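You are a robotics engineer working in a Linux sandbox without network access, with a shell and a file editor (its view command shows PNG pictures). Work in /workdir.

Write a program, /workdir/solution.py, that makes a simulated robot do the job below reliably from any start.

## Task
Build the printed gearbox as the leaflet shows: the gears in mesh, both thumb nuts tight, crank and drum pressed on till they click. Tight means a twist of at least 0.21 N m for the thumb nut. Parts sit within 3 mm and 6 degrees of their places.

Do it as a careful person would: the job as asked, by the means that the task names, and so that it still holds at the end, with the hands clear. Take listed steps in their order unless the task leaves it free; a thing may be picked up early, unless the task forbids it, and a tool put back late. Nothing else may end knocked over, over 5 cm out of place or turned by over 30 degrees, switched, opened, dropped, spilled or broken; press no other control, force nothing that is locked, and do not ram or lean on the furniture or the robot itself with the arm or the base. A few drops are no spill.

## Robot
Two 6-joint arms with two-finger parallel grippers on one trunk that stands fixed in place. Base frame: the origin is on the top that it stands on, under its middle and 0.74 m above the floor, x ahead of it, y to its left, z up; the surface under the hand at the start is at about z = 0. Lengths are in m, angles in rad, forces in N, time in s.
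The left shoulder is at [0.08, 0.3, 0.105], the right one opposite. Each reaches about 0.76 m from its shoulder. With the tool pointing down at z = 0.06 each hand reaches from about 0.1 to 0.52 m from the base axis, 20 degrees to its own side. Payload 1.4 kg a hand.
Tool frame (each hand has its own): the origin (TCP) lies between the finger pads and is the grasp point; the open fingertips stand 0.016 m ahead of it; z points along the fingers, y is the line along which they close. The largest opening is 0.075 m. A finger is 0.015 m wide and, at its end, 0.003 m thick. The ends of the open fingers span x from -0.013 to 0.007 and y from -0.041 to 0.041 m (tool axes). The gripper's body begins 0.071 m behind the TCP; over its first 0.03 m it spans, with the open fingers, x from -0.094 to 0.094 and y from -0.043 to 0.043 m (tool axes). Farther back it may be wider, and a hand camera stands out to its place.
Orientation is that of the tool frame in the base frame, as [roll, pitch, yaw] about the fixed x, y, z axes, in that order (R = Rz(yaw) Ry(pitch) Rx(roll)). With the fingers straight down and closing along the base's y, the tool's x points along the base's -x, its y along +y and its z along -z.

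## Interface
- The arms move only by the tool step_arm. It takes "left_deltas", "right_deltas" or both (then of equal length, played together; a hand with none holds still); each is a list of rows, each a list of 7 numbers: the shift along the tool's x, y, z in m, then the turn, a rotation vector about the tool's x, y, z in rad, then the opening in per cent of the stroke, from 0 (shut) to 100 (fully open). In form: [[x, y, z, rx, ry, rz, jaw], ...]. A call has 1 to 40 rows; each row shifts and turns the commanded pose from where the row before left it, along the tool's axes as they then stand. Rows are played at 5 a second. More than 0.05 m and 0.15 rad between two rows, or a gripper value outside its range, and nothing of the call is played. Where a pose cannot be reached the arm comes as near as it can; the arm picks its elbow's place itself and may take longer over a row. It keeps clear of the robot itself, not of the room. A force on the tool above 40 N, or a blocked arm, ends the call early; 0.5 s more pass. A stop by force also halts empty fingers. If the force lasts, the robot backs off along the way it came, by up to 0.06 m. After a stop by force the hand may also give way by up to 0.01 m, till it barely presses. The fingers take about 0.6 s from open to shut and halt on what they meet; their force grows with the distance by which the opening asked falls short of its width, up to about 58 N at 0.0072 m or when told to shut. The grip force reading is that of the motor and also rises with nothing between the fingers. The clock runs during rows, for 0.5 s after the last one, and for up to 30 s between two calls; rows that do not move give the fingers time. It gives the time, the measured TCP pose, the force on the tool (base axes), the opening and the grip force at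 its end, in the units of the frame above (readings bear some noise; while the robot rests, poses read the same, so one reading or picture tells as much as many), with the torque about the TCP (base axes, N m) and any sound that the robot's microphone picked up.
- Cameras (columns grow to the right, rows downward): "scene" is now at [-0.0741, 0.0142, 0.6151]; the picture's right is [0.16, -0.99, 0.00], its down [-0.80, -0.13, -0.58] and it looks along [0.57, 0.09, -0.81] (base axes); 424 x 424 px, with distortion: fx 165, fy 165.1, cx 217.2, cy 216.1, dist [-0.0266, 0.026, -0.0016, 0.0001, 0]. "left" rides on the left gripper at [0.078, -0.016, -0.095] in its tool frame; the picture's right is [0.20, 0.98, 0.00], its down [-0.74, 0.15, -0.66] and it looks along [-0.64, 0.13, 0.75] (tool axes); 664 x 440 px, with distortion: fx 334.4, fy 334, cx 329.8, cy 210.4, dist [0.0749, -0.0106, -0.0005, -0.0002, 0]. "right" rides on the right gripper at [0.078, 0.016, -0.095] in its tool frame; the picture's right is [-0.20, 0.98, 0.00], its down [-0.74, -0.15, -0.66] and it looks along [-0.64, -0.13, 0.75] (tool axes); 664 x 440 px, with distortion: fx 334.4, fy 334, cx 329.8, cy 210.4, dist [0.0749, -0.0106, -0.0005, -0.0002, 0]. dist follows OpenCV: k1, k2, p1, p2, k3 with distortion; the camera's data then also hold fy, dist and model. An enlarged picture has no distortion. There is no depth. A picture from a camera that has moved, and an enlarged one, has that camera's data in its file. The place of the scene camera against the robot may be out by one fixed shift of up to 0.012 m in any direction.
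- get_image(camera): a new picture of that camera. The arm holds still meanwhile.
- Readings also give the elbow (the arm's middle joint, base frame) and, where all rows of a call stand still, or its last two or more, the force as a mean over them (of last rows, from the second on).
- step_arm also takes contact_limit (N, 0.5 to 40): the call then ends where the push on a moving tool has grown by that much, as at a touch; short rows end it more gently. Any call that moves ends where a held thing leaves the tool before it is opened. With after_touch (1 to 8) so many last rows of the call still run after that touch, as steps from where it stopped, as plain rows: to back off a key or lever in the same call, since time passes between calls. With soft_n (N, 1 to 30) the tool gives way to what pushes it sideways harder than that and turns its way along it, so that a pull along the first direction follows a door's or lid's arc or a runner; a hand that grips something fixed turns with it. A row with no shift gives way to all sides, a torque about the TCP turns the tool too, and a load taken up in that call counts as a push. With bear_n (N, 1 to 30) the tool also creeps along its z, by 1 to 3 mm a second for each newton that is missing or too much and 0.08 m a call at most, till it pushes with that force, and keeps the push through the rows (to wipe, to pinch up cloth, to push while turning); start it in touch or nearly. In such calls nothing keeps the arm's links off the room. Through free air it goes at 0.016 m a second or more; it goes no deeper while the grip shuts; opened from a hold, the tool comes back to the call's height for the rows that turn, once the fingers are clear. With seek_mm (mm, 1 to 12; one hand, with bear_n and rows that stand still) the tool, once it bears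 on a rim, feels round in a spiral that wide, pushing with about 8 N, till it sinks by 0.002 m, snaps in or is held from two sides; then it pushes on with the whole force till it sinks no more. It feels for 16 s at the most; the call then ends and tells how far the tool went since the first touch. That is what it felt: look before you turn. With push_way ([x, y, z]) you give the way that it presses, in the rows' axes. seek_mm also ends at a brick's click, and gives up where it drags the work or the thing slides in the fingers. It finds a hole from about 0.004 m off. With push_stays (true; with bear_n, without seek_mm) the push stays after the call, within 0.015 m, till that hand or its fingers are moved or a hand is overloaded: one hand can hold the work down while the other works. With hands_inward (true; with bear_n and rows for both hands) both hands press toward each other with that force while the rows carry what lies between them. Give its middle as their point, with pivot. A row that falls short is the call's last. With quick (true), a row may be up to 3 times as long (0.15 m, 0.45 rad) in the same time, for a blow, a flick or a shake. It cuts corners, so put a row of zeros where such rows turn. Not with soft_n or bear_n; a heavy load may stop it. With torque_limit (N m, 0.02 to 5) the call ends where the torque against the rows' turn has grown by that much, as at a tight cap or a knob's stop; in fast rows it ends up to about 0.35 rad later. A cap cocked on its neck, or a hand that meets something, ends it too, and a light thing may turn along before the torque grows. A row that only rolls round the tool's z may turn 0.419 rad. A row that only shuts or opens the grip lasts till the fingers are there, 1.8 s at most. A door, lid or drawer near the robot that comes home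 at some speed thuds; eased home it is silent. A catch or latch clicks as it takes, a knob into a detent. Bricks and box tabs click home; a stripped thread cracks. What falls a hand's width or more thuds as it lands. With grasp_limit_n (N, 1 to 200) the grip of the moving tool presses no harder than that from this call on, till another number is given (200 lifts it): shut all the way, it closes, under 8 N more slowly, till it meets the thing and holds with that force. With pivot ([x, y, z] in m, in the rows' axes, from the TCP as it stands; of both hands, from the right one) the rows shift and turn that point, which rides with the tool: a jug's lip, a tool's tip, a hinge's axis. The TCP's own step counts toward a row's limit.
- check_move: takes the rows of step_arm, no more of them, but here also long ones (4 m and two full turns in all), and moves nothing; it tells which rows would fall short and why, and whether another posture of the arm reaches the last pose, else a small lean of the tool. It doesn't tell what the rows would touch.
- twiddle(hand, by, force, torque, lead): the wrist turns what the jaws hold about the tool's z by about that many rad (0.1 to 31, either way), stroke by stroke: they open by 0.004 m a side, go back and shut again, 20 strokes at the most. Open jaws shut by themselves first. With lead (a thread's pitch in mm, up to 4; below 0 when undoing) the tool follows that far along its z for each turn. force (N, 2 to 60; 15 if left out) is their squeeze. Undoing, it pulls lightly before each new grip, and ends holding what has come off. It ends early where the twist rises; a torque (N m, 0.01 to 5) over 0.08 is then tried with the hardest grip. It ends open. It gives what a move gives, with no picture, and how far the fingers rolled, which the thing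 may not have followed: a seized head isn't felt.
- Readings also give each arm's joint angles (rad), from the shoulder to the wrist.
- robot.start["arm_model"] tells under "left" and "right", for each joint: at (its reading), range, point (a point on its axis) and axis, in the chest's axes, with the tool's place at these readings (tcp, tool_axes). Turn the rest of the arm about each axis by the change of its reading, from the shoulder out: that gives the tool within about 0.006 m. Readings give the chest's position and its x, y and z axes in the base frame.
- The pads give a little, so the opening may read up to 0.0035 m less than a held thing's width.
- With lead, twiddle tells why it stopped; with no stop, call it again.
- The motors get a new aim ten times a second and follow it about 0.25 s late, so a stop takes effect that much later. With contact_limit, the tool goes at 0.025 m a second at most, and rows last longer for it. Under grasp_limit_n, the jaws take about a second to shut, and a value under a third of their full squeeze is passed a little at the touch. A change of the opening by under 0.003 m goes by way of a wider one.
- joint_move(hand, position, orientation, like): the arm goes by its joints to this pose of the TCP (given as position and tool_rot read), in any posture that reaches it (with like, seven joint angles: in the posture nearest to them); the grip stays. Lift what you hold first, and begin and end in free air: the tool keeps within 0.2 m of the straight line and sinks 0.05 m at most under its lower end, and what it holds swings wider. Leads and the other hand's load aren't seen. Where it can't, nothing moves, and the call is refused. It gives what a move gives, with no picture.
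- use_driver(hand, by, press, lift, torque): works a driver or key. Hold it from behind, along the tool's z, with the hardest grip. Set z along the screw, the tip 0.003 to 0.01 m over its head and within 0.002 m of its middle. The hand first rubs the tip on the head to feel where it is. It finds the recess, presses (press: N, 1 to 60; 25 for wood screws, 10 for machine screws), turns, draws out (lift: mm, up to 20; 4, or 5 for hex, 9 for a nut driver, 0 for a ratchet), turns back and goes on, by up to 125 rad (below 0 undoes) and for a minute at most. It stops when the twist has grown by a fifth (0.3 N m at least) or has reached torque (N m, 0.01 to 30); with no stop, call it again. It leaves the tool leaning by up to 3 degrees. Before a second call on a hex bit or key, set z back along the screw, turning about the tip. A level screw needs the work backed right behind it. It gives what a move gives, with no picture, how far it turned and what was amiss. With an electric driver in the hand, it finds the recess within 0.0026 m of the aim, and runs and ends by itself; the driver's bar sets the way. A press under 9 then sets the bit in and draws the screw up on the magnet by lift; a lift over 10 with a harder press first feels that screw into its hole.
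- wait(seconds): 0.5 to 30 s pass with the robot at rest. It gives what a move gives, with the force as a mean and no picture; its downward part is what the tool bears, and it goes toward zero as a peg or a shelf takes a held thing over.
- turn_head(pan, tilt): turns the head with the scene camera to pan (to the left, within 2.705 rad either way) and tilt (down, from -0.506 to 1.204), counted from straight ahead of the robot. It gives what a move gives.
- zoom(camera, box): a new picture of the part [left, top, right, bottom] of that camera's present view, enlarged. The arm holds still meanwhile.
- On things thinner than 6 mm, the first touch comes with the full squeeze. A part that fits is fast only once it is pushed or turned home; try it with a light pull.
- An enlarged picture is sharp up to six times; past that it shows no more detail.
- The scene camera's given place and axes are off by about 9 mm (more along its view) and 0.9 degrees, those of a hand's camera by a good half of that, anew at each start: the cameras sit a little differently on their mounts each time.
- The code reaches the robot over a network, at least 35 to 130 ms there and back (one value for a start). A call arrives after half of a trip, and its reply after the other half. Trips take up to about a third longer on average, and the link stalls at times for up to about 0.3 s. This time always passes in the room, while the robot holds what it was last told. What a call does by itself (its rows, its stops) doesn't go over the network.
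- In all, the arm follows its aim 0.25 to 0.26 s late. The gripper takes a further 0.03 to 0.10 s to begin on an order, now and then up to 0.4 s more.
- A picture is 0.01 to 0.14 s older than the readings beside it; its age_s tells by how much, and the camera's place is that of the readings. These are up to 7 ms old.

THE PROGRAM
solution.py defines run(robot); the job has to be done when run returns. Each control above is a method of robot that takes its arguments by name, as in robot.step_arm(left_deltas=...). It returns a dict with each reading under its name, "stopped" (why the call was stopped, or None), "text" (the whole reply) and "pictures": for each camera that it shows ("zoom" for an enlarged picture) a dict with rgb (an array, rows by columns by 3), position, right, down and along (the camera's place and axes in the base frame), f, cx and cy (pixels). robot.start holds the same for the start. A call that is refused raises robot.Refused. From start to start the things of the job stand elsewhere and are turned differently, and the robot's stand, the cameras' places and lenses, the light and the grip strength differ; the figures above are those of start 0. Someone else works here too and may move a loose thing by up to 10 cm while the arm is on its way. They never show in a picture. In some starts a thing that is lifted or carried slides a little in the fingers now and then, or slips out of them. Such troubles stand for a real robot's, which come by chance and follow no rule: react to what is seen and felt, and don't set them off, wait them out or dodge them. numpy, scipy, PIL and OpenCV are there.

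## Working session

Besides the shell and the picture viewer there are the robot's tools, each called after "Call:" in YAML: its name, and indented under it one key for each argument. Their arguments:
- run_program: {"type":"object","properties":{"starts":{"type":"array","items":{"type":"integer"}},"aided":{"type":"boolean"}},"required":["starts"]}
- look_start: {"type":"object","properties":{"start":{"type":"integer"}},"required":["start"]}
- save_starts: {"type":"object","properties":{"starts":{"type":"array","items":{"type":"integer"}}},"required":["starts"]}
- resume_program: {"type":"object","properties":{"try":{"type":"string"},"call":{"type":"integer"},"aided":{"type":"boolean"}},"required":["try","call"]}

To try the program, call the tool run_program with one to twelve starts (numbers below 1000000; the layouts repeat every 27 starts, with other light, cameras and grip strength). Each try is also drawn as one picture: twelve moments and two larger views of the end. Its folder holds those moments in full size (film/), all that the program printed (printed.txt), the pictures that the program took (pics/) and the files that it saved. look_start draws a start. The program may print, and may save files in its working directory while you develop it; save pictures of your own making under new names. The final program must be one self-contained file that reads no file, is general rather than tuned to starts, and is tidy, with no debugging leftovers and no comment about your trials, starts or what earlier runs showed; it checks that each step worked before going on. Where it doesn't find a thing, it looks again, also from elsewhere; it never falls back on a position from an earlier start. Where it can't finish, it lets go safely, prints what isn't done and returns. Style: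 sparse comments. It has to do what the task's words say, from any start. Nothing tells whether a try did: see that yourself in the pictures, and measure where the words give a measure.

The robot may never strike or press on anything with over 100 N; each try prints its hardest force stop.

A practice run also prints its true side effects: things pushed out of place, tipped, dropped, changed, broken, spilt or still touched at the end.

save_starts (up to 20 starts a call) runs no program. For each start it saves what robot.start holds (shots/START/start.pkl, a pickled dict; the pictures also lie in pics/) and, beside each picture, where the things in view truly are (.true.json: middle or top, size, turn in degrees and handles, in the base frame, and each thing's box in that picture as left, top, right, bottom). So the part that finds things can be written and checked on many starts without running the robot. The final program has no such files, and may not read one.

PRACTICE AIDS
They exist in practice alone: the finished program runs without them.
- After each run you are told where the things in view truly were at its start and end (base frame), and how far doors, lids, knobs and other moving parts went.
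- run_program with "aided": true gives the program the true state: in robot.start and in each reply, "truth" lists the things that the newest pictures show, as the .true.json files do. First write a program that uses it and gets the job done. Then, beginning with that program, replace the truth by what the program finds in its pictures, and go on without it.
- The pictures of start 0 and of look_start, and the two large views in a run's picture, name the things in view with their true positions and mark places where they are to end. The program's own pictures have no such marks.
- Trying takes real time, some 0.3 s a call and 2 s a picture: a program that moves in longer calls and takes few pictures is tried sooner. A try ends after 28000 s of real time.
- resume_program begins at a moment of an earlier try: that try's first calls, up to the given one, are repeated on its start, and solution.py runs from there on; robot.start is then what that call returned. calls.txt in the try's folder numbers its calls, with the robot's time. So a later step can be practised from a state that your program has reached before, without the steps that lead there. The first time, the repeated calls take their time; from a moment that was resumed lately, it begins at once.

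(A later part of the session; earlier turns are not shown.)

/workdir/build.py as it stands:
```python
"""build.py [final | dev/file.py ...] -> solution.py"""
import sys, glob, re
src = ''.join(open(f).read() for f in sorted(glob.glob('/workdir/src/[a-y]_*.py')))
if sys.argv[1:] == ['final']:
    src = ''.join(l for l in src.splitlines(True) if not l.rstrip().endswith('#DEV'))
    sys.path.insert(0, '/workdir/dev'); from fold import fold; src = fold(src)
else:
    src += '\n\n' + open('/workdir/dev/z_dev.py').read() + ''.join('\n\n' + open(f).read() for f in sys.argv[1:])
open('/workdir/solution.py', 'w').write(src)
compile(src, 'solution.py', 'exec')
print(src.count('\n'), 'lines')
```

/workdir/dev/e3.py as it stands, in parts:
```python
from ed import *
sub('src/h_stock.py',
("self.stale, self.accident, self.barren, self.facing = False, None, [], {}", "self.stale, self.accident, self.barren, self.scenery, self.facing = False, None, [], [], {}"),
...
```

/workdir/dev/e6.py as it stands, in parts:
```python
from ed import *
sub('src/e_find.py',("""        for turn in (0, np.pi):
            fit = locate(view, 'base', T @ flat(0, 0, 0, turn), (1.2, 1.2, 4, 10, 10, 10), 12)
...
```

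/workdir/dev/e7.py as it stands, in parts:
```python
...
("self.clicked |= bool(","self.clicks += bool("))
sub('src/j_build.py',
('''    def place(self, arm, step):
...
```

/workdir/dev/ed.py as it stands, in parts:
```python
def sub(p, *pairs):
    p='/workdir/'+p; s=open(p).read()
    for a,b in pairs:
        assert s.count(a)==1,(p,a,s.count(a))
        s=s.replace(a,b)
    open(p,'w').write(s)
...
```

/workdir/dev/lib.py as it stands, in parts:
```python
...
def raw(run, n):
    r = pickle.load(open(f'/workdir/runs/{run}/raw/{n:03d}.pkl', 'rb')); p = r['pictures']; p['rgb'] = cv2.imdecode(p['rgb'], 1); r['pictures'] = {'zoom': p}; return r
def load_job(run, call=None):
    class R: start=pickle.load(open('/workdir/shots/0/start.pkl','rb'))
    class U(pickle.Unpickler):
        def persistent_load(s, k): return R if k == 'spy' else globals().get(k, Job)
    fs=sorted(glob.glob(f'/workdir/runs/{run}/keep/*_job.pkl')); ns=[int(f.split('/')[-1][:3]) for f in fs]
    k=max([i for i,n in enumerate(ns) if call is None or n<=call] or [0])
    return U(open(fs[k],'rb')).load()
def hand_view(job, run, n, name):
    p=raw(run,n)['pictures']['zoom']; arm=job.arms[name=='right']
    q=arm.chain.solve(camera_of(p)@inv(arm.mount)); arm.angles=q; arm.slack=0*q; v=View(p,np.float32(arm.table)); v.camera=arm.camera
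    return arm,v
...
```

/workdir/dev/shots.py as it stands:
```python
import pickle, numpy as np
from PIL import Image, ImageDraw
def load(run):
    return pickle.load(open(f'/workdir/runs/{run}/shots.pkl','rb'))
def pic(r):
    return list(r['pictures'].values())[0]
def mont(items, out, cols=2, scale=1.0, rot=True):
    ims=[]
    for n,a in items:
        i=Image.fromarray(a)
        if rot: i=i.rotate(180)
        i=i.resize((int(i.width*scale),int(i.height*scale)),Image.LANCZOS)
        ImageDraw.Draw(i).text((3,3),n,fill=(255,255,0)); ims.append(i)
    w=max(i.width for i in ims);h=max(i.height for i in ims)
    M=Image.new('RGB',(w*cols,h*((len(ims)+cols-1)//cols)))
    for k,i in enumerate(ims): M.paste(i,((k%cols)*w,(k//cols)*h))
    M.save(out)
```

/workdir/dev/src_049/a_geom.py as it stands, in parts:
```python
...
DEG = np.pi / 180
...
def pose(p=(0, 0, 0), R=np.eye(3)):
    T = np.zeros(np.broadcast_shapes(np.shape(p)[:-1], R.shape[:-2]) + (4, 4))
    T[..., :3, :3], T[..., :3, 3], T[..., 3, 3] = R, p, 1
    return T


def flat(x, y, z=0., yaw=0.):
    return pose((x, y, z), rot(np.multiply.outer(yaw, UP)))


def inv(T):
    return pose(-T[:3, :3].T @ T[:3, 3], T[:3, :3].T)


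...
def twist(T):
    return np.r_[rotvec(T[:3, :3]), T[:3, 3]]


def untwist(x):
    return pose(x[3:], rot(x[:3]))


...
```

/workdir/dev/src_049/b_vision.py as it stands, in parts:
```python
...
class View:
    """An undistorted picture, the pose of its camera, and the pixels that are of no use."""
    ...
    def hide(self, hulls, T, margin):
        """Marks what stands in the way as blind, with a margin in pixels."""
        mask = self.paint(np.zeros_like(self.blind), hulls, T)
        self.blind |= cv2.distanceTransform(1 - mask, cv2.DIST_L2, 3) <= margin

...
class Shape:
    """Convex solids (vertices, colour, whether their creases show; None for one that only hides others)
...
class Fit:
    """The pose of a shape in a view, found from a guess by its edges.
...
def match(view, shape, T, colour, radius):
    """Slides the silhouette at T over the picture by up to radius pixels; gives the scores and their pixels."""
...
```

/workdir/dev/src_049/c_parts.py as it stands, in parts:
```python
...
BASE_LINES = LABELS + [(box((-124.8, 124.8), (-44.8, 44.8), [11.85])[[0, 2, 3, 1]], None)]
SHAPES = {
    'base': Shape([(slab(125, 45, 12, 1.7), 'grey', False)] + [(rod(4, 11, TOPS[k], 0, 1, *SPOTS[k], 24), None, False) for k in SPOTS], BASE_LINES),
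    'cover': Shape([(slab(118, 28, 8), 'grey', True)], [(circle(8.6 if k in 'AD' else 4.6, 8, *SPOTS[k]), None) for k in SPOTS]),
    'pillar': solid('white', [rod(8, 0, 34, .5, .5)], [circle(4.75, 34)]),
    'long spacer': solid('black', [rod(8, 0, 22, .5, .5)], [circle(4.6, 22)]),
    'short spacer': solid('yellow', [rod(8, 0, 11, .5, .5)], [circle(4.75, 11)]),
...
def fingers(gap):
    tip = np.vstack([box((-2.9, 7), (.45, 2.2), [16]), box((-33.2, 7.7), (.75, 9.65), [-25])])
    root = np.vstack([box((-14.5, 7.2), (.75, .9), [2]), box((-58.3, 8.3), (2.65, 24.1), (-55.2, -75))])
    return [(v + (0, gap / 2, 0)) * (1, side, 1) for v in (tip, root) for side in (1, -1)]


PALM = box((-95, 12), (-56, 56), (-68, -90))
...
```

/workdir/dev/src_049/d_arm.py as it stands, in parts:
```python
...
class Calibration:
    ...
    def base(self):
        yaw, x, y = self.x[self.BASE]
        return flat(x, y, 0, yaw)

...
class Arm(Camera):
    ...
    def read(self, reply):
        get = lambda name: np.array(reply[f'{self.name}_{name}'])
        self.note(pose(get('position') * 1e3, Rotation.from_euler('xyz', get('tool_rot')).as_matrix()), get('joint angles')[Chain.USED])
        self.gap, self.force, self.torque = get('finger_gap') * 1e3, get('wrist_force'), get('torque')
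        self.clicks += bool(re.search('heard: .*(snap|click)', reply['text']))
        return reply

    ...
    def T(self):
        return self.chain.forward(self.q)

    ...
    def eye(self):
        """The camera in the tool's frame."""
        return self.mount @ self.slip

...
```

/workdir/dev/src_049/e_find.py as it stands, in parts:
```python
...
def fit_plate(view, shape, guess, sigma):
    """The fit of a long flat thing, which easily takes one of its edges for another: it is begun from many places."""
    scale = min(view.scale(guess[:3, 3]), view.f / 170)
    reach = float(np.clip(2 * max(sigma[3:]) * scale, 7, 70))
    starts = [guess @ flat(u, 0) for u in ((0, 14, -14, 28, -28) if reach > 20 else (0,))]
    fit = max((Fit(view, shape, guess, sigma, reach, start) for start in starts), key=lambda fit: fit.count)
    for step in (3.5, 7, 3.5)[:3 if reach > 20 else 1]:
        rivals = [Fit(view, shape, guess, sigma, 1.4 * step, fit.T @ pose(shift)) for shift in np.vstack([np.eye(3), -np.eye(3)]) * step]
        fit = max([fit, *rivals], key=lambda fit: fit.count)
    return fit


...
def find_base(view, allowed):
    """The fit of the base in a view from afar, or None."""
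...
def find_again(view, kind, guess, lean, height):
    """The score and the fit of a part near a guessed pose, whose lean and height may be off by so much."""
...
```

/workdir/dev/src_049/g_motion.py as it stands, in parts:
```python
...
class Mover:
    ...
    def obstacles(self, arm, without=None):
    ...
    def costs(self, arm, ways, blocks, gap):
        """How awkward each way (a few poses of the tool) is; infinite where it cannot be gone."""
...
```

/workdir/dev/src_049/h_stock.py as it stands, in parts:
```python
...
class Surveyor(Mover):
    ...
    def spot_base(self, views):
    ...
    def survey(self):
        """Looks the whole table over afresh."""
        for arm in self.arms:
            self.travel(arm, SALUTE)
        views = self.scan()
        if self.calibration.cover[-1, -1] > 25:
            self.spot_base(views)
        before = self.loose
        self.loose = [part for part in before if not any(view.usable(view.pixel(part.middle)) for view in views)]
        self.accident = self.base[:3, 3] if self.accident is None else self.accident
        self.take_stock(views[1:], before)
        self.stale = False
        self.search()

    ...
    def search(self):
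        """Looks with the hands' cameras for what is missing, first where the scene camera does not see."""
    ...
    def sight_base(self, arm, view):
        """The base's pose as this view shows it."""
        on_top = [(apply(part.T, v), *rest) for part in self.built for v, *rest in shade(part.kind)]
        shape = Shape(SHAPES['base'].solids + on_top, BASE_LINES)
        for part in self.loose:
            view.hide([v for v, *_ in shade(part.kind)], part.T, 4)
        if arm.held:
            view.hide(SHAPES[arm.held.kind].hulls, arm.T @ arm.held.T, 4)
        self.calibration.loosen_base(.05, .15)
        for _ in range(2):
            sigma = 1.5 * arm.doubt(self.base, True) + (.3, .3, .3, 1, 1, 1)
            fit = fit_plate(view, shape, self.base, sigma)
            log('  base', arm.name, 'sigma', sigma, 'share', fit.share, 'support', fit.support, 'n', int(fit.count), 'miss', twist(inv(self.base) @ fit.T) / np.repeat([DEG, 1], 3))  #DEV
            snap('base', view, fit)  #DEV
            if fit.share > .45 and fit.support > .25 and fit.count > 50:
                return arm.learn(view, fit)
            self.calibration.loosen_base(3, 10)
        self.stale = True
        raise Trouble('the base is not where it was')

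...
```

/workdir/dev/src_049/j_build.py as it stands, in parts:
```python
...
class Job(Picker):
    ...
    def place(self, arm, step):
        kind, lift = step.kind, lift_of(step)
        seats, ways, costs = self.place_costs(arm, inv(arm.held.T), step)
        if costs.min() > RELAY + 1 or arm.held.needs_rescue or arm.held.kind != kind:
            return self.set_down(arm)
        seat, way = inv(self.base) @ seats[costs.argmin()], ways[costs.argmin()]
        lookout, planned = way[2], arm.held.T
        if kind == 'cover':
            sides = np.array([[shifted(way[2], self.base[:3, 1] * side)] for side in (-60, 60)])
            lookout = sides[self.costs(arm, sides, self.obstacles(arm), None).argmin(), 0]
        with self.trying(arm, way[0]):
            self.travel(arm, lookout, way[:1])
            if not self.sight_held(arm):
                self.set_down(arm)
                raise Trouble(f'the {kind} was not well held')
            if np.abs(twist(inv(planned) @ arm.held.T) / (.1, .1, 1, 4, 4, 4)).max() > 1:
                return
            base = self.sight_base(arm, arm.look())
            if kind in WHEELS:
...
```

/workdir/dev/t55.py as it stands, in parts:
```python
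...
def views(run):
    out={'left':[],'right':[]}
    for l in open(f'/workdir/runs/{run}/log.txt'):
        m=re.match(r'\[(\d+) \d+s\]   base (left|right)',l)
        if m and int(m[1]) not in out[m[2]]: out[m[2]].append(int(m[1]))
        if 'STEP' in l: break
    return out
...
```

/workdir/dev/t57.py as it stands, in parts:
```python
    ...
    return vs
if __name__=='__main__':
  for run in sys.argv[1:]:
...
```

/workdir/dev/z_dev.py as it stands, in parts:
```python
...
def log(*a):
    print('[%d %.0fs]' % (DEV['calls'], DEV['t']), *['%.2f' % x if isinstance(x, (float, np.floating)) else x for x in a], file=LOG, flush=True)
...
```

```bash
cd /workdir; python3 - <<'E'
import cv2,numpy as np
fs=['049_start147/snap/473_base.jpg','049_start150/snap/440_base.jpg','049_start144/snap/395_base.jpg','049_start149/snap/289_base.jpg']
ims=[cv2.imread('runs/'+f) for f in fs]; print(ims[0].shape)
cv2.imwrite('pics/a.png',np.vstack([np.hstack(ims[:2]),np.hstack(ims[2:])]))
E
grep -n "base \(left\|right\)" runs/049_start149/log.txt | cut -c1-170
```

```text
(441, 664, 3)
4:[15 14s]   base right sigma [ 5.   6.2  5.8 40.5 36.8 32.9] share 0.69 support 0.50 n 229 miss [-0.8 -1.   1.4  2.6  0.4  6. ]
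6:[18 19s]   base right sigma [1.1 1.  0.7 4.1 4.  4.8] share 0.65 support 0.49 n 337 miss [ 0.4  0.1  0.2 -0.8  0.9 -0.3]
8:[21 24s]   base right sigma [1.  1.  0.6 3.3 3.2 2.5] share 0.99 support 0.47 n 229 miss [ 0.1 -0.5  0.3 -0.1 -1.7  0.3]
12:[26 34s]   base left sigma [ 5.2  6.1  5.7 40.2 36.2 37. ] share 0.82 support 0.27 n 186 miss [  0.4   6.4   1.1 -35.1  -4.5  10.4]
14:[29 39s]   base left sigma [1.3 1.2 0.8 4.7 3.8 6.9] share 0.75 support 0.19 n 220 miss [-0.3 -0.4  0.2  2.   6.2 -1. ]
15:[29 39s]   base left sigma [ 1.3  1.2  4.8 16.5 16.3  6.9] share 0.78 support 0.10 n 238 miss [-0.2 -0.1  0.  -6.4  6.3 -0.9]
18:[32 43s]   base left sigma [ 1.3  1.3  6.7 22.4 22.4  6.3] share 0.63 support 0.39 n 262 miss [-1.8 -0.6 -0.4 -0.9 13.9  5.3]
20:[35 50s]   base left sigma [1.1 1.1 0.7 4.  3.9 2.6] share 0.94 support 0.51 n 323 miss [-0.7  0.6 -0.3 -0.1 -3.6  0.6]
45:[47 78s]   base left sigma [0.6 0.6 0.6 2.6 2.5 2.4] share 0.55 support 0.40 n 353 miss [-0.3 -0.   0.2  3.3  3.  -2.1]
50:[56 90s]   base left sigma [0.6 0.5 0.5 2.1 2.2 2.1] share 0.54 support 0.45 n 364 miss [-0.3 -0.1 -0.   1.7  1.8  0. ]
61:[71 111s]   base right sigma [0.7 0.7 0.8 3.5 3.4 2.4] share 0.21 support 0.09 n 126 miss [ 0.2  0.3 -0.  -2.1 -1.6 -1.4]
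62:[71 111s]   base right sigma [ 0.7  0.7  4.8 16.2 16.2  2.4] share 0.57 support 0.53 n 381 miss [  0.1  -0.2   0.2  -2.7 -13.8  -1.3]
76:[97 146s]   base right sigma [0.6 0.6 0.7 2.5 2.6 2.1] share 0.59 support 0.52 n 417 miss [-0.1  0.  -0.1 -1.7 -1.4 -0.1]
105:[137 205s]   base right sigma [0.5 0.5 0.6 2.2 2.4 1.6] share 0.67 support 0.49 n 259 miss [ 0.1 -0.   0.  -0.7  0.1 -0.4]
110:[145 217s]   base right sigma [0.5 0.5 0.5 1.9 2.1 1.6] share 0.67 support 0.48 n 275 miss [ 0.   0.1  0.  -1.4 -0.1  0.3]
120:[158 232s]   base right sigma [0.5 0.5 0.5 2.1 2.1 1.6] share 0.95 support 0.51 n 183 miss [ 0.  -0.1 -0.  -0.4 -1.1 -0.7]
127:[168 246s]   base right sigma [0.5 0.5 0.5 1.9 2.  1.5] share 0.93 support 0.56 n 232 miss [-0.1 -0.1  0.  -0.8 -1.   0.3]
146:[191 282s]   base left sigma [0.7 0.6 0.8 3.3 3.5 1.8] share 0.11 support 0.06 n 22 miss [ 0.  -0.2 -0.1  2.   3.3  0.4]
147:[191 282s]   base left sigma [ 0.7  0.6  4.8 16.2 16.2  1.8] share 0.95 support 0.57 n 180 miss [-0.5 -0.3 -0.3  3.6 13.7 -1.2]
153:[200 294s]   base left sigma [0.6 0.5 0.6 2.6 2.7 1.7] share 0.94 support 0.57 n 231 miss [-0.3 -0.1  0.1 -0.3  0.6  0.5]
164:[218 320s]   base right sigma [0.5 0.5 0.8 3.4 3.7 1.5] share 0.21 support 0.10 n 103 miss [ 0.1  0.2  0.3 -3.2 -3.6 -0.2]
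165:[218 320s]   base right sigma [ 0.5  0.5  4.8 16.2 16.2  1.5] share 0.64 support 0.53 n 335 miss [  0.2   0.1   0.2  -3.3 -14.   -0.2]
169:[225 330s]   base right sigma [0.5 0.5 0.6 2.4 2.6 1.5] share 0.69 support 0.50 n 346 miss [0.1 0.1 0.1 0.1 1.2 0.6]
184:[247 357s]   base left sigma [0.5 0.5 0.8 3.1 3.3 1.7] share 0.20 support 0.04 n 93 miss [-0.1  0.1 -0.1  4.1  3.8  0.4]
185:[247 357s]   base left sigma [ 0.5  0.5  4.8 16.1 16.2  1.7] share 0.56 support 0.52 n 273 miss [-0.2 -0.  -0.1  4.  11.8  0.6]
195:[270 388s]   base left sigma [0.5 0.4 0.6 2.5 2.6 1.5] share 0.55 support 0.51 n 245 miss [-0.2 -0.  -0.2 -1.   1.1  1.7]
206:[289 411s]   base right sigma [0.5 0.5 0.8 3.  3.3 1.8] share 0.12 support 0.13 n 66 miss [-0.  -0.   0.1 -4.5 -0.6 -0.7]
207:[289 411s]   base right sigma [ 0.5  0.5  4.8 16.1 16.2  1.8] share 0.36 support 0.46 n 167 miss [  0.1   0.1   0.1  -4.7 -13.   -0.5]
214:[307 435s]   base right sigma [0.5 0.5 0.8 2.5 2.7 1.7] share 0.69 support 0.49 n 182 miss [-0.   0.   0.  -2.4  0.7 -1.7]
221:[317 450s]   base right sigma [0.5 0.5 0.6 2.1 2.2 1.7] share 0.71 support 0.50 n 200 miss [-0.1 -0.   0.1 -0.7  0.8 -0.7]
231:[330 468s]   base right sigma [0.6 0.5 0.5 2.2 2.2 1.8] share 0.79 support 0.49 n 263 miss [-0.1  0.4  0.  -0.9 -0.6 -0.6]
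247:[365 514s]   base right sigma [0.5 0.5 0.5 2.  2.  1.7] share 0.77 support 0.51 n 246 miss [ 0.1  0.2  0.1 -0.5  0.7  0.3]
257:[379 533s]   base right sigma [0.5 0.5 0.5 2.3 2.8 1.7] share 0.86 support 0.45 n 126 miss [-0.3 -0.5 -0.4  1.8 -1.5  1. ]
267:[396 555s]   base right sigma [0.5 0.5 0.5 2.1 2.2 1.6] share 0.87 support 0.44 n 116 miss [-0.2 -0.2  0.1  1.8  0.7  0.3]
278:[411 576s]   base left sigma [0.7 0.5 0.7 2.9 3.2 2.6] share 0.21 support 0.10 n 46 miss [-0.2 -0.1 -0.4 -2.   0.9  1. ]
279:[411 576s]   base left sigma [ 0.7  0.5  4.8 16.1 16.2  2.6] share 0.77 support 0.33 n 158 miss [-0.3 -0.1 -0.1 -2.   9.9  1.1]
309:[481 662s]   base left sigma [0.6 0.5 0.7 2.7 2.9 2.5] share 0.82 support 0.22 n 120 miss [ 0.1  0.2  0.4  0.8 -4.5 -1.4]
310:[481 662s]   base left sigma [ 0.6  0.5  4.8 16.1 16.1  2.5] share 0.82 support 0.23 n 125 miss [-0.   0.1  0.4  0.8 -4.7 -1.7]
317:[499 679s]   base left sigma [0.6 0.5 0.8 3.  3.2 2.1] share 0.05 support 0.11 n 32 miss [-0.2  0.2  0.2  0.7  3.8 -0.1]
318:[499 679s]   base left sigma [ 0.6  0.5  4.8 16.1 16.2  2.1] share 0.87 support 0.59 n 156 miss [-0.3  0.   0.2  3.2 11.6  1.4]
327:[518 705s]   base left sigma [0.5 0.5 0.6 2.6 2.8 2. ] share 0.82 support 0.55 n 130 miss [-0.3 -0.   0.   0.4 -1.4  2.7]
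337:[531 719s]   base left sigma [0.4 0.4 0.5 2.3 2.4 1.4] share 0.65 support 0.29 n 58 miss [ 0.1  0.2  0.2  0.6 -2.   0.3]
367:[607 813s]   base left sigma [0.4 0.4 0.5 2.1 2.1 1.4] share 0.66 support 0.35 n 61 miss [-0.1  0.2  0.2  1.3 -2.1  0.3]
407:[696 930s]   base right sigma [0.4 0.4 0.7 2.8 2.9 1.3] share 0.13 support 0.14 n 30 miss [-0.  -0.   0.   0.5  3.1 -0.5]
408:[696 930s]   base right sigma [ 0.4  0.4  4.8 16.1 16.1  1.3] share 0.73 support 0.50 n 77 miss [ 0.1  0.1 -0.3 -4.2 -9.8 -0.3]
415:[711 952s]   base right sigma [0.4 0.4 0.7 2.7 2.5 1.4] share 0.90 support 0.50 n 192 miss [-0.2 -0.2 -0.2 -0.3 -0.2  0.2]
425:[724 968s]   base right sigma [0.4 0.4 0.6 2.4 2.4 1.3] share 0.66 support 0.41 n 143 miss [-0.1 -0.   0.1 -1.4  2.   0.2]
431:[737 985s]   base right sigma [0.4 0.4 0.5 2.  2.1 1.3] share 0.56 support 0.40 n 143 miss [-0.2 -0.1 -0.1 -0.7  0.4  0.9]
435:[741 988s]   base right sigma [0.4 0.4 0.5 1.8 1.9 1.3] share 0.63 support 0.48 n 167 miss [-0.2 -0.2  0.1 -0.1 -0.1 -0.4]
448:[800 1189s]   base right sigma [0.5 0.5 0.5 2.  2.  1.4] share 0.70 support 0.50 n 200 miss [ 0.1  0.1 -0.1 -0.9 -1.1 -0. ]
459:[815 1215s]   base left sigma [0.4 0.4 0.7 2.5 2.8 1.4] share 0.14 support 0.02 n 49 miss [-0.   0.   0.2  3.4  0.7 -0.1]
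460:[815 1215s]   base left sigma [ 0.4  0.4  4.8 16.1 16.1  1.4] share 0.57 support 0.41 n 211 miss [-0.2  0.1  0.3  3.4 12.2  1.9]
464:[825 1228s]   base left sigma [0.4 0.4 0.6 2.5 2.7 1.4] share 0.54 support 0.44 n 191 miss [-0.2 -0.1 -0.1 -0.3  0.3  2.1]
468:[829 1230s]   base left sigma [0.4 0.4 0.6 2.1 2.2 1.4] share 0.45 support 0.39 n 186 miss [-0.1 -0.1 -0.1 -0.6 -0.8  1.5]
483:[891 1424s]   base left sigma [0.4 0.4 0.5 2.  2.  1.4] share 0.50 support 0.47 n 178 miss [-0.  -0.2 -0.3 -0.3 -2.1  1.3]
509:[929 1479s]   base right sigma [0.5 0.5 0.7 2.7 3.  1.5] share 0.02 support 0.09 n 31 miss [-0.  -0.  -0.7 -0.8  2.2  0. ]
510:[929 1479s]   base right sigma [ 0.5  0.5  4.8 16.1 16.1  1.5] share 0.96 support 0.51 n 135 miss [ -0.2   0.1  -0.5  -2.7 -14.1  -0.4]
515:[939 1493s]   base right sigma [0.5 0.5 0.7 2.5 2.7 1.4] share 0.83 support 0.51 n 170 miss [ 0.2  0.   0.1 -0.5  0.8 -0.8]
526:[955 1516s]   base left sigma [0.4 0.4 0.7 2.9 3.1 1.4] share 0.04 support 0.02 n 17 miss [ 0.  -0.  -0.1  2.7 -1.8  0.3]
527:[955 1516s]   base left sigma [ 0.4  0.4  4.8 16.1 16.1  1.4] share 0.62 support 0.47 n 151 miss [-0.3 -0.2  0.3  2.8 11.8 -0.1]
532:[965 1529s]   base left sigma [0.4 0.4 0.6 2.5 2.6 1.3] share 0.51 support 0.45 n 198 miss [-0.3 -0.  -0.1 -0.1 -0.1  0.9]
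```

View /workdir/pics/a.png

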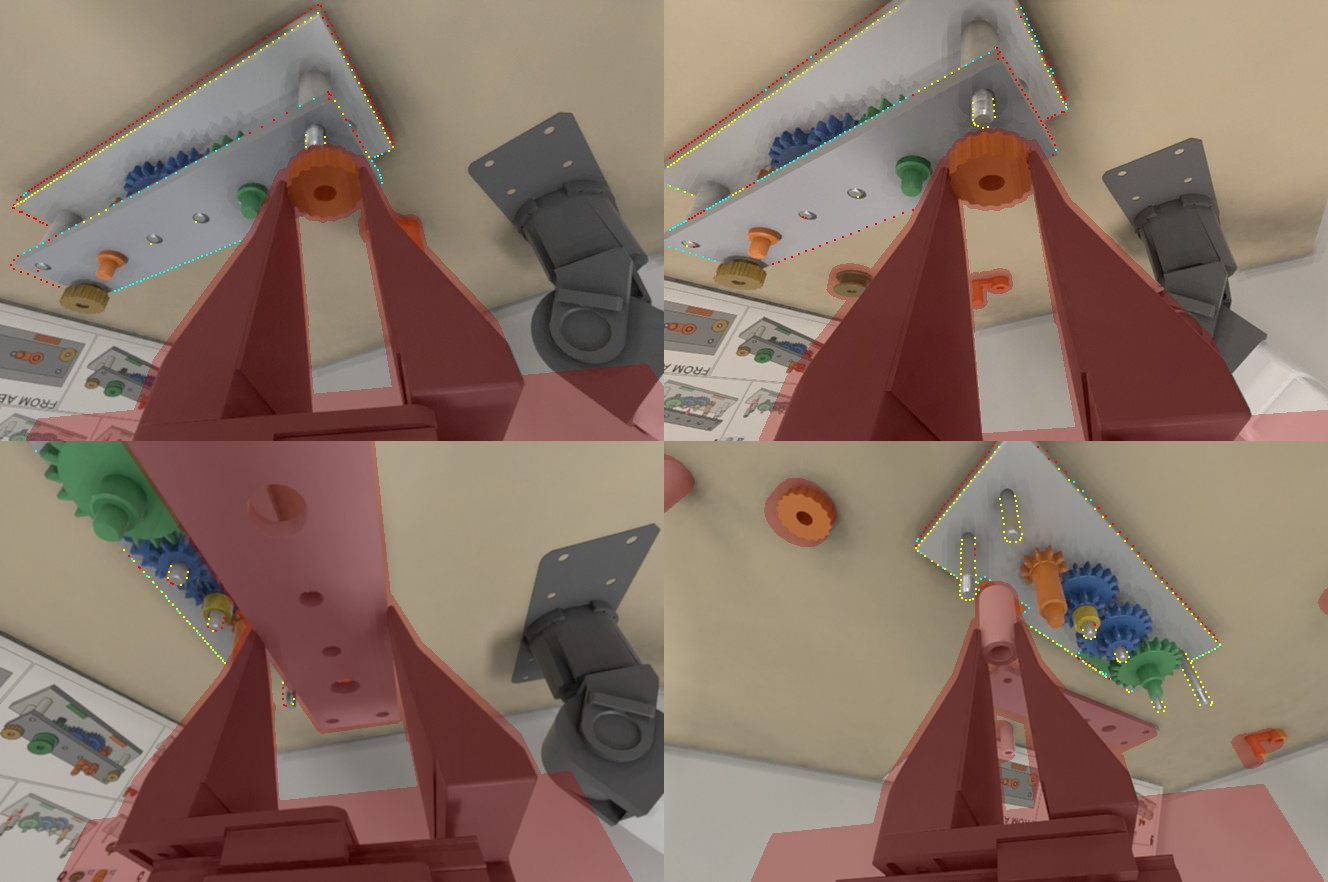

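```bash
cd /workdir; python3 - <<'E'
import cv2,numpy as np
fs=['049_start149/snap/%03d_base.jpg'%n for n in (26,29,32,35)]
ims=[cv2.imread('runs/'+f) for f in fs]; print(ims[0].shape)
cv2.imwrite('pics/a.png',np.vstack([np.hstack(ims[:2]),np.hstack(ims[2:])]))
E
python3 - <<'E'
import re,glob,numpy as np
np.set_printoptions(precision=1,suppress=True)
first=[];late=[]
for f in sorted(glob.glob('/workdir/runs/04[014589]_*/log.txt')):
    R=[]
    for l in open(f):
        m=re.match(r'\[(\d+) \d+s\]   base (\w+) sigma \[(.*?)\] share (\S+) support (\S+) n (\d+) miss \[(.*?)\]',l)
        if m: R.append((int(m[1]),m[2],np.array(m[3].split(),float),float(m[4]),float(m[5]),int(m[6]),np.array(m[7].split(),float)))
    for r in R:
        (first if r[2][0]>2.5 else late).append((f.split('/')[-2],)+r)
    for a,b in zip(R,R[1:]):
        if a[0]==b[0] and '149' not in f: print(f.split('/')[-2],a[0],a[1],a[3:6],a[6][3:],'->',b[3:6],b[6][3:])
print(len(first),np.percentile([r[5] for r in first],[0,1,3,10,50])*100, [(r[0],r[1],r[4],r[5]) for r in first if r[5]<.36])
print(len(late),np.percentile([r[4] for r in late],[0,.5,1,3,10,50])*100,np.percentile([r[5] for r in late],[0,.5,1,3,10,50])*100)
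E
```

```text
(441, 664, 3)
040_start50 188 right (0.85, 0.19, 250) [-3.6  0.2  0.6] -> (0.84, 0.16, 246) [-4.1  0.2  0.4]
041_start103 29 left (0.6, 0.13, 260) [-0.1  2.7  0.3] -> (0.9, 0.67, 385) [-9.2  3.6 -1. ]
041_start108 784 right (0.36, 0.44, 131) [ 1.5 -0.5  1.3] -> (0.36, 0.46, 134) [ 0.8 -0.6 -0. ]
044_start113 633 right (0.29, 0.12, 86) [ 0.3  4.  -0.8] -> (0.86, 0.41, 250) [1.2 5.6 0.1]
044_start113 639 left (0.87, 0.45, 49) [-1.  -0.6 -1.1] -> (0.87, 0.46, 49) [-1.1 -0.6 -1. ]
044_start118 563 right (0.37, 0.44, 158) [-1.2  0.8  0.1] -> (0.39, 0.43, 160) [-1.2  0.9  0.2]
044_start119 521 right (0.94, 0.47, 48) [0.5 0.  0.3] -> (0.94, 0.48, 50) [ 0.6 -0.   0.4]
044_start121 504 left (0.8, 0.43, 44) [ 0.1 -0.6  0.7] -> (0.8, 0.43, 45) [ 0.1 -0.6  0.6]
045_start127 21 right (0.53, 0.24, 153) [-2.6  1.   1.5] -> (0.53, 0.22, 151) [-2.8  1.   1.5]
045_start131 768 left (0.7, 0.24, 133) [ 0.6 -0.6  0.4] -> (0.78, 0.35, 134) [ 0.6 -0.6  0.9]
045_start133 890 right (0.44, 0.47, 107) [0.3 0.8 0.1] -> (0.44, 0.47, 106) [0.3 0.9 0.1]
048_start144 390 right (0.91, 0.38, 48) [-2.7  2.   3.3] -> (0.95, 0.43, 48) [-4.   3.2  1.8]
048_start144 408 right (0.9, 0.39, 39) [0.8 3.4 1.5] -> (0.85, 0.37, 46) [-4.6  2.8  2.3]
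048_start144 651 right (0.11, 0.13, 45) [ 0.9 -1.3  0.3] -> (0.87, 0.5, 273) [ 4.9 -3.2  2.6]
049_start137 366 left (0.34, 0.36, 22) [-0.2 -3.5 -2.2] -> (0.92, 0.41, 51) [ 3.6 -6.8 -0. ]
049_start137 432 left (0.3, 0.32, 28) [ 2.4 -3.1 -0.6] -> (0.98, 0.51, 66) [-2.5  7.7  0.8]
049_start144 395 right (0.9, 0.45, 43) [-2.2  2.1  3.3] -> (0.9, 0.41, 43) [-4.4  4.4  0.3]
049_start144 413 right (0.88, 0.41, 46) [-1.6  3.1  3.2] -> (0.88, 0.48, 48) [-3.5  5.5  0.1]
049_start147 473 right (0.33, 0.26, 164) [0.3 1.1 2. ] -> (0.32, 0.23, 159) [0.3 1.3 2.3]
049_start150 440 right (0.42, 0.36, 164) [0.5 1.9 1.7] -> (0.41, 0.36, 166) [0.  1.9 1.6]
140 [27.  32.8 37.2 42.  58. ] [('044_start122', 15, 0.77, 0.32), ('049_start147', 15, 0.57, 0.34), ('049_start149', 26, 0.82, 0.27), ('049_start151', 15, 0.59, 0.34)]
2843 [ 2.  32.2 47.  55.  65.  82. ] [ 2.  14.4 27.4 36.  43.  53. ]
```

View /workdir/pics/a.png

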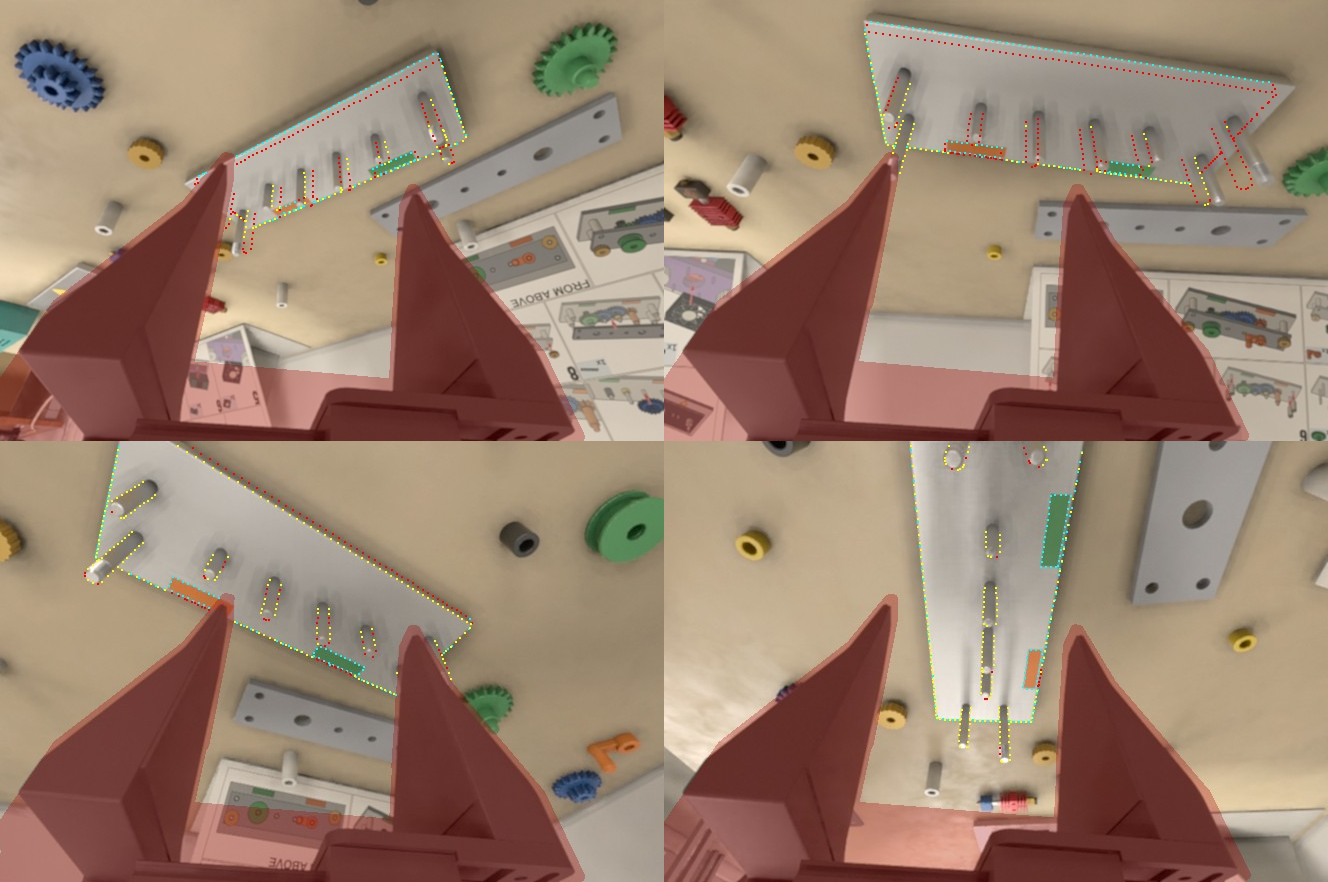

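```bash
cd /workdir; python3 - <<'E'
import re,glob,numpy as np
out=[]
for f in sorted(glob.glob('/workdir/runs/04[014589]_*/log.txt')):
    L=open(f).read().split('\n')
    for i,l in enumerate(L):
        if 'held cover' in l and '  base ' in L[i+1]:
            m=re.search(r'share (\S+) support (\S+) n (\d+)',L[i+1]); k=0; j=i+1
            while j<len(L) and not re.search('TROUBLE|seated|STEP',L[j]): k+=' over ' in L[j]; j+=1
            out.append((int(m[3]),k,f.split('/')[-2],l.split()[0][1:]))
out.sort(); print([(o[0],o[1]) for o in out]); print(out[:8])
E
cd dev; cat > t58.py <<'E'
from lib import *
import re, multiprocessing as mp
def firsts(run):
    for l in open(f'/workdir/runs/{run}/log.txt'):
        m=re.match(r'\[(\d+) \d+s\]   base (\w+) sigma \[(.*?)\] share (\S+) support (\S+) n (\d+) miss \[(.*?)\]',l)
        if m and float(m[3].split()[0])>2.5: yield int(m[1]),m[2],np.array(m[3].split(),float),int(m[6]),np.array(m[7].split(),float)
def plate2(view, shape, guess, sigma):
    scale = min(view.scale(guess[:3, 3]), view.f / 170)
    reach = float(np.clip(2 * max(sigma[3:]) * scale, 7, 70))
    starts = [guess @ flat(u, 0) for u in ((0, 14, -14, 28, -28) if reach > 20 else (0,))]
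    fit = max((Fit(view, shape, guess, sigma, reach, start) for start in starts), key=lambda fit: fit.count)
    for step in (3.5, 7, 12, 3.5):
        rivals = [Fit(view, shape, guess, sigma, 1.4 * step, fit.T @ pose(shift)) for shift in np.vstack([np.eye(3), -np.eye(3)]) * step]
        fit = max([fit, *rivals], key=lambda fit: fit.count)
    return fit
def plate3(view, shape, guess, sigma):
    scale = min(view.scale(guess[:3, 3]), view.f / 170)
    reach = float(np.clip(2 * max(sigma[3:]) * scale, 7, 70))
    starts = [guess @ flat(u, 0) for u in ((0, 14, -14, 28, -28) if reach > 20 else (0,))]
    fit = max((Fit(view, shape, guess, sigma, reach, start) for start in starts), key=lambda fit: fit.count)
    for step in (3.5, 7, 12, 3.5):
        rivals = [Fit(view, shape, guess, sigma, min(1.4 * step, 8), fit.T @ pose(shift)) for shift in np.vstack([np.eye(3), -np.eye(3)]) * step]
        fit = max([fit, *rivals], key=lambda fit: fit.count)
    return fit
PL=Shape([(v,None,c) for v,_,c in SHAPES['base'].solids], BASE_LINES)
def plate4(view, shape, guess, sigma):
    fit=fit_plate(view,shape,guess,sigma)
    rivals=[Fit(view, shape, guess, sigma, 5, Fit(view, PL, guess, sigma, 16, fit.T@flat(0,0,z)).T) for z in (0,-6,-12)]
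    return max([fit, *rivals], key=lambda fit: fit.count)
def one(run):
    job=load_job(run,0); out=[]
    for n,name,sigma,cnt,miss in firsts(run):
        arm,v=hand_view(job,run,n,name); v.hide(fingers(74.9)+[PALM],arm.T,4)
        guess=job.base@inv(untwist(miss*np.repeat([DEG,1],3))); shape=Shape(SHAPES['base'].solids,BASE_LINES)
        out.append((run,n,cnt,[(int(f.count),round(float(f.support),2)) for f in (m(v,shape,guess,sigma) for m in (fit_plate,plate2,plate3,plate4))]))
    return out
if __name__=='__main__':
    R=sum(mp.Pool(2).map(one,[os.path.basename(d) for d in sorted(glob.glob('/workdir/runs/04[489]*'))]),[])
    for r in R:
        c=[x[0] for x in r[3]]
        if min(c+[r[2]])<.9*max(c) or max(x[1] for x in r[3])<.4: print(r)
    print(len(R))
E
time python3 t58.py; grep -n "BASE_LINES\|PLAIN" ../src/c_parts.py
```

```text
[(22, 13), (28, 2), (30, 2), (39, 0), (43, 0), (46, 0), (48, 0), (48, 2), (56, 1), (57, 1), (58, 2), (58, 13), (61, 1), (61, 2), (61, 13), (63, 1), (64, 1), (64, 1), (66, 1), (67, 1), (67, 1), (67, 1), (68, 1), (68, 2), (69, 1), (69, 1), (69, 1), (70, 1), (70, 1), (70, 1), (71, 1), (71, 1), (71, 7), (73, 1), (73, 1), (73, 1), (74, 1), (74, 2), (74, 2), (75, 1), (75, 1), (75, 1), (75, 1), (75, 2), (75, 4), (76, 1), (76, 1), (76, 1), (76, 1), (76, 2), (78, 1), (78, 1), (78, 1), (78, 2), (78, 2), (79, 1), (79, 1), (79, 1), (80, 1), (80, 1), (80, 1), (81, 1), (81, 1), (81, 1), (81, 3), (82, 1), (82, 2), (84, 1), (85, 1), (86, 1), (86, 1), (87, 1), (90, 1), (90, 2), (92, 1), (105, 3)]
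[(22, 13, '049_start137', '365'), (28, 2, '049_start137', '431'), (30, 2, '049_start149', '695'), (39, 0, '048_start144', '407'), (43, 0, '049_start144', '394'), (46, 0, '049_start144', '412'), (48, 0, '048_start144', '389'), (48, 2, '044_start119', '520')]
('044_start115', 15, 226, [(234, 0.38), (234, 0.38), (233, 0.38), (234, 0.38)])
('044_start121', 15, 191, [(190, 0.37), (190, 0.37), (190, 0.37), (190, 0.37)])
('044_start122', 15, 169, [(180, 0.3), (180, 0.3), (180, 0.29), (180, 0.3)])
('048_start144', 15, 183, [(226, 0.47), (228, 0.47), (227, 0.46), (227, 0.47)])
('049_start147', 15, 274, [(282, 0.36), (282, 0.36), (282, 0.36), (282, 0.36)])
('049_start149', 26, 186, [(186, 0.29), (186, 0.29), (255, 0.58), (186, 0.29)])
('049_start151', 15, 172, [(174, 0.36), (174, 0.36), (175, 0.36), (174, 0.36)])
72
45:BASE_LINES = LABELS + [(box((-124.8, 124.8), (-44.8, 44.8), [11.85])[[0, 2, 3, 1]], None)]
48:    'base': Shape([(slab(125, 45, 12, 1.7), 'grey', False)] + [(rod(4, 11, TOPS[k], 0, 1, *SPOTS[k], 24), None, False) for k in SPOTS], BASE_LINES),
64:PLAIN = {kind: Shape([(v, None, creases) for v, _, creases in shape.solids], shape.outlines) for kind, shape in SHAPES.items()}
real	1m53.795s
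user	3m26.338s
sys	0m0.495s
```

```bash
cd /workdir/dev; cat > e5.py <<'E'
from ed import *
sub('src/e_find.py',
("""    for step in (3.5, 7, 3.5)[:3 if reach > 20 else 1]:
        rivals = [Fit(view, shape, guess, sigma, 1.4 * step, fit.T""", """    for step in (3.5, 7, 12, 3.5) if reach > 20 else (3.5,):
        rivals = [Fit(view, shape, guess, sigma, min(1.4 * step, 8), fit.T"""))
sub('src/h_stock.py',
("""        if self.calibration.cover[-1, -1] > 25:
            self.spot_base(views)
""", """        if self.calibration.cover[-1, -1] > 25:
            # Under its cover the base is known only from near by.
            with suppress(Trouble):
                self.spot_base(views)
"""),
("if fit.share > .45 and fit.support > .25 and fit.count > 50:", "if fit.share > .3 and fit.support > .25 and fit.count > 50:"))
sub('src/j_build.py',
("""for side in (-60, 60)])
            lookout = sides[self.costs(arm, sides, self.obstacles(arm), None).argmin(), 0]
""", """for side in (-80, 80, -60, 60)])
            lookout = sides[(self.costs(arm, sides, self.obstacles(arm), None) + (0, 0, 2, 2)).argmin(), 0]
"""))
E
python3 e5.py; grep -n "fit_plate" ../src/*.py | cut -c1-200; grep -h "BEARS" ../runs/049*/log.txt; for d in ../runs/049*; do echo $d $(grep -c " over " $d/log.txt) $(grep -c INSPECT $d/log.txt) $(grep -c "SET DOWN" $d/log.txt) $(grep -c NoWay $d/log.txt); done; ls t*.py | tr '\n' ' '; grep -l find_base t*.py; grep -l find_cover t*.py
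```

```text
../src/e_find.py:95:def fit_plate(view, shape, guess, sigma):
../src/e_find.py:126:                return max(fit, fit_plate(view, SHAPES['base'], guess, (1.2, 1.2, 4, 12, 12, 12)), key=lambda fit: fit.share * fit.support)
../src/e_find.py:142:        fit = fit_plate(view, SHAPES[kind], guess, (lean, lean, 5, 15, 15, height + .5))
../src/e_find.py:203:    return max((fit_plate(view, SHAPES['cover'], fit.T, (8, 5, 4, 12, 8, 10)) for fit in rough[:4]), key=lambda fit: fit.merit)
../src/h_stock.py:275:            fit = fit_plate(view, shape, self.base, sigma)
../src/i_job.py:187:            fit = fit_plate(view, SHAPES['cover'], T, (2, 3, 1, 3, 1.5, 2))
../runs/049_start137 40 1 1 0
../runs/049_start141 29 0 1 0
../runs/049_start142 22 0 0 0
../runs/049_start143 16 0 1 0
../runs/049_start144 33 0 2 0
../runs/049_start147 18 0 1 0
../runs/049_start148 20 0 1 1
../runs/049_start149 72 0 3 4
../runs/049_start150 16 0 1 0
../runs/049_start151 25 0 1 1
../runs/049_start152 36 1 1 0
../runs/049_start153 17 0 1 0
t1.py t10.py t11.py t12.py t13.py t14.py t15.py t16.py t17.py t18.py t19.py t2.py t20.py t21.py t22.py t23.py t24.py t25.py t3.py t30.py t31.py t32.py t33.py t34.py t35.py t36.py t37.py t38.py t39.py t4.py t40.py t41.py t42.py t43.py t44.py t45.py t46.py t47.py t48.py t49.py t5.py t50.py t51.py t52.py t53.py t54.py t55.py t56.py t57.py t58.py t6.py t7.py t8.py t9.py t44.py
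t5.py
```

```bash
cd /workdir/dev; cat > t59.py <<'E'
from lib import *
import lib, re, multiprocessing as mp
new=fit_plate
def old(view, shape, guess, sigma):
    scale = min(view.scale(guess[:3, 3]), view.f / 170)
    reach = float(np.clip(2 * max(sigma[3:]) * scale, 7, 70))
    starts = [guess @ flat(u, 0) for u in ((0, 14, -14, 28, -28) if reach > 20 else (0,))]
    fit = max((Fit(view, shape, guess, sigma, reach, start) for start in starts), key=lambda fit: fit.count)
    for step in (3.5, 7, 3.5)[:3 if reach > 20 else 1]:
        rivals = [Fit(view, shape, guess, sigma, 1.4 * step, fit.T @ pose(shift)) for shift in np.vstack([np.eye(3), -np.eye(3)]) * step]
        fit = max([fit, *rivals], key=lambda fit: fit.count)
    return fit
def one(run):
    out=[]; name=None; job0=load_job(run,0)
    for n in range(4,13):
        v=View(raw(run,n)['pictures']['zoom'],np.float32(job0.head.table)); r=[]
        for m in (old,new):
            lib.fit_plate=m; r.append(find_base(v,job0.room.allowed))
        if r[0]: out.append((run,n,'base',[(int(f.count),round(float(f.support),2)) for f in r],twist(inv(r[0].T)@r[1].T)/np.repeat([DEG,1],3))); break
    for l in open(f'/workdir/runs/{run}/log.txt'):
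        m=re.search(r'STEP cover posts (\w+)',l)
        if m: name=m[1]; astray='ASTRAY' in l
        m=re.match(r'\[(\d+) \d+s\]   sight cover .* moved \[(.*?)\] \((\S+) (\S+) (\S+) yaw (\S+)',l)
        if m and not astray:
            job=load_job(run,int(m[1])); arm,v=hand_view(job,run,int(m[1]),name); v.hide(fingers(74)+[PALM],arm.T,5)
            guess=flat(*(np.array(m.group(3,4,5),float)-np.array(m[2].split(),float)),float(m[6])*DEG); r=[]
            for k in (old,new):
                lib.fit_plate=k; r.append(find_again(v,'cover',guess,1.2,2.5)[1])
            out.append((run,m[1],'cover',[(int(f.count),round(float(f.support),2)) for f in r],twist(inv(r[0].T)@r[1].T)/np.repeat([DEG,1],3)))
    return out
if __name__=='__main__':
    R=sum(mp.Pool(2).map(one,[os.path.basename(d) for d in sorted(glob.glob('/workdir/runs/04[489]*'))]),[])
    for r in R:
        if np.abs(r[4]).max()>1: print(r)
    print(len(R))
E
time python3 t59.py
```

```text
('044_start122', 4, 'base', [(149, 0.39), (185, 0.54)], array([-1.54, -0.14,  0.07, -7.15, 26.56, 31.14]))
134
real	1m49.215s
user	3m9.973s
sys	0m0.439s
```

```bash
cd /workdir; python3 build.py
```

```text
2355 lines
```

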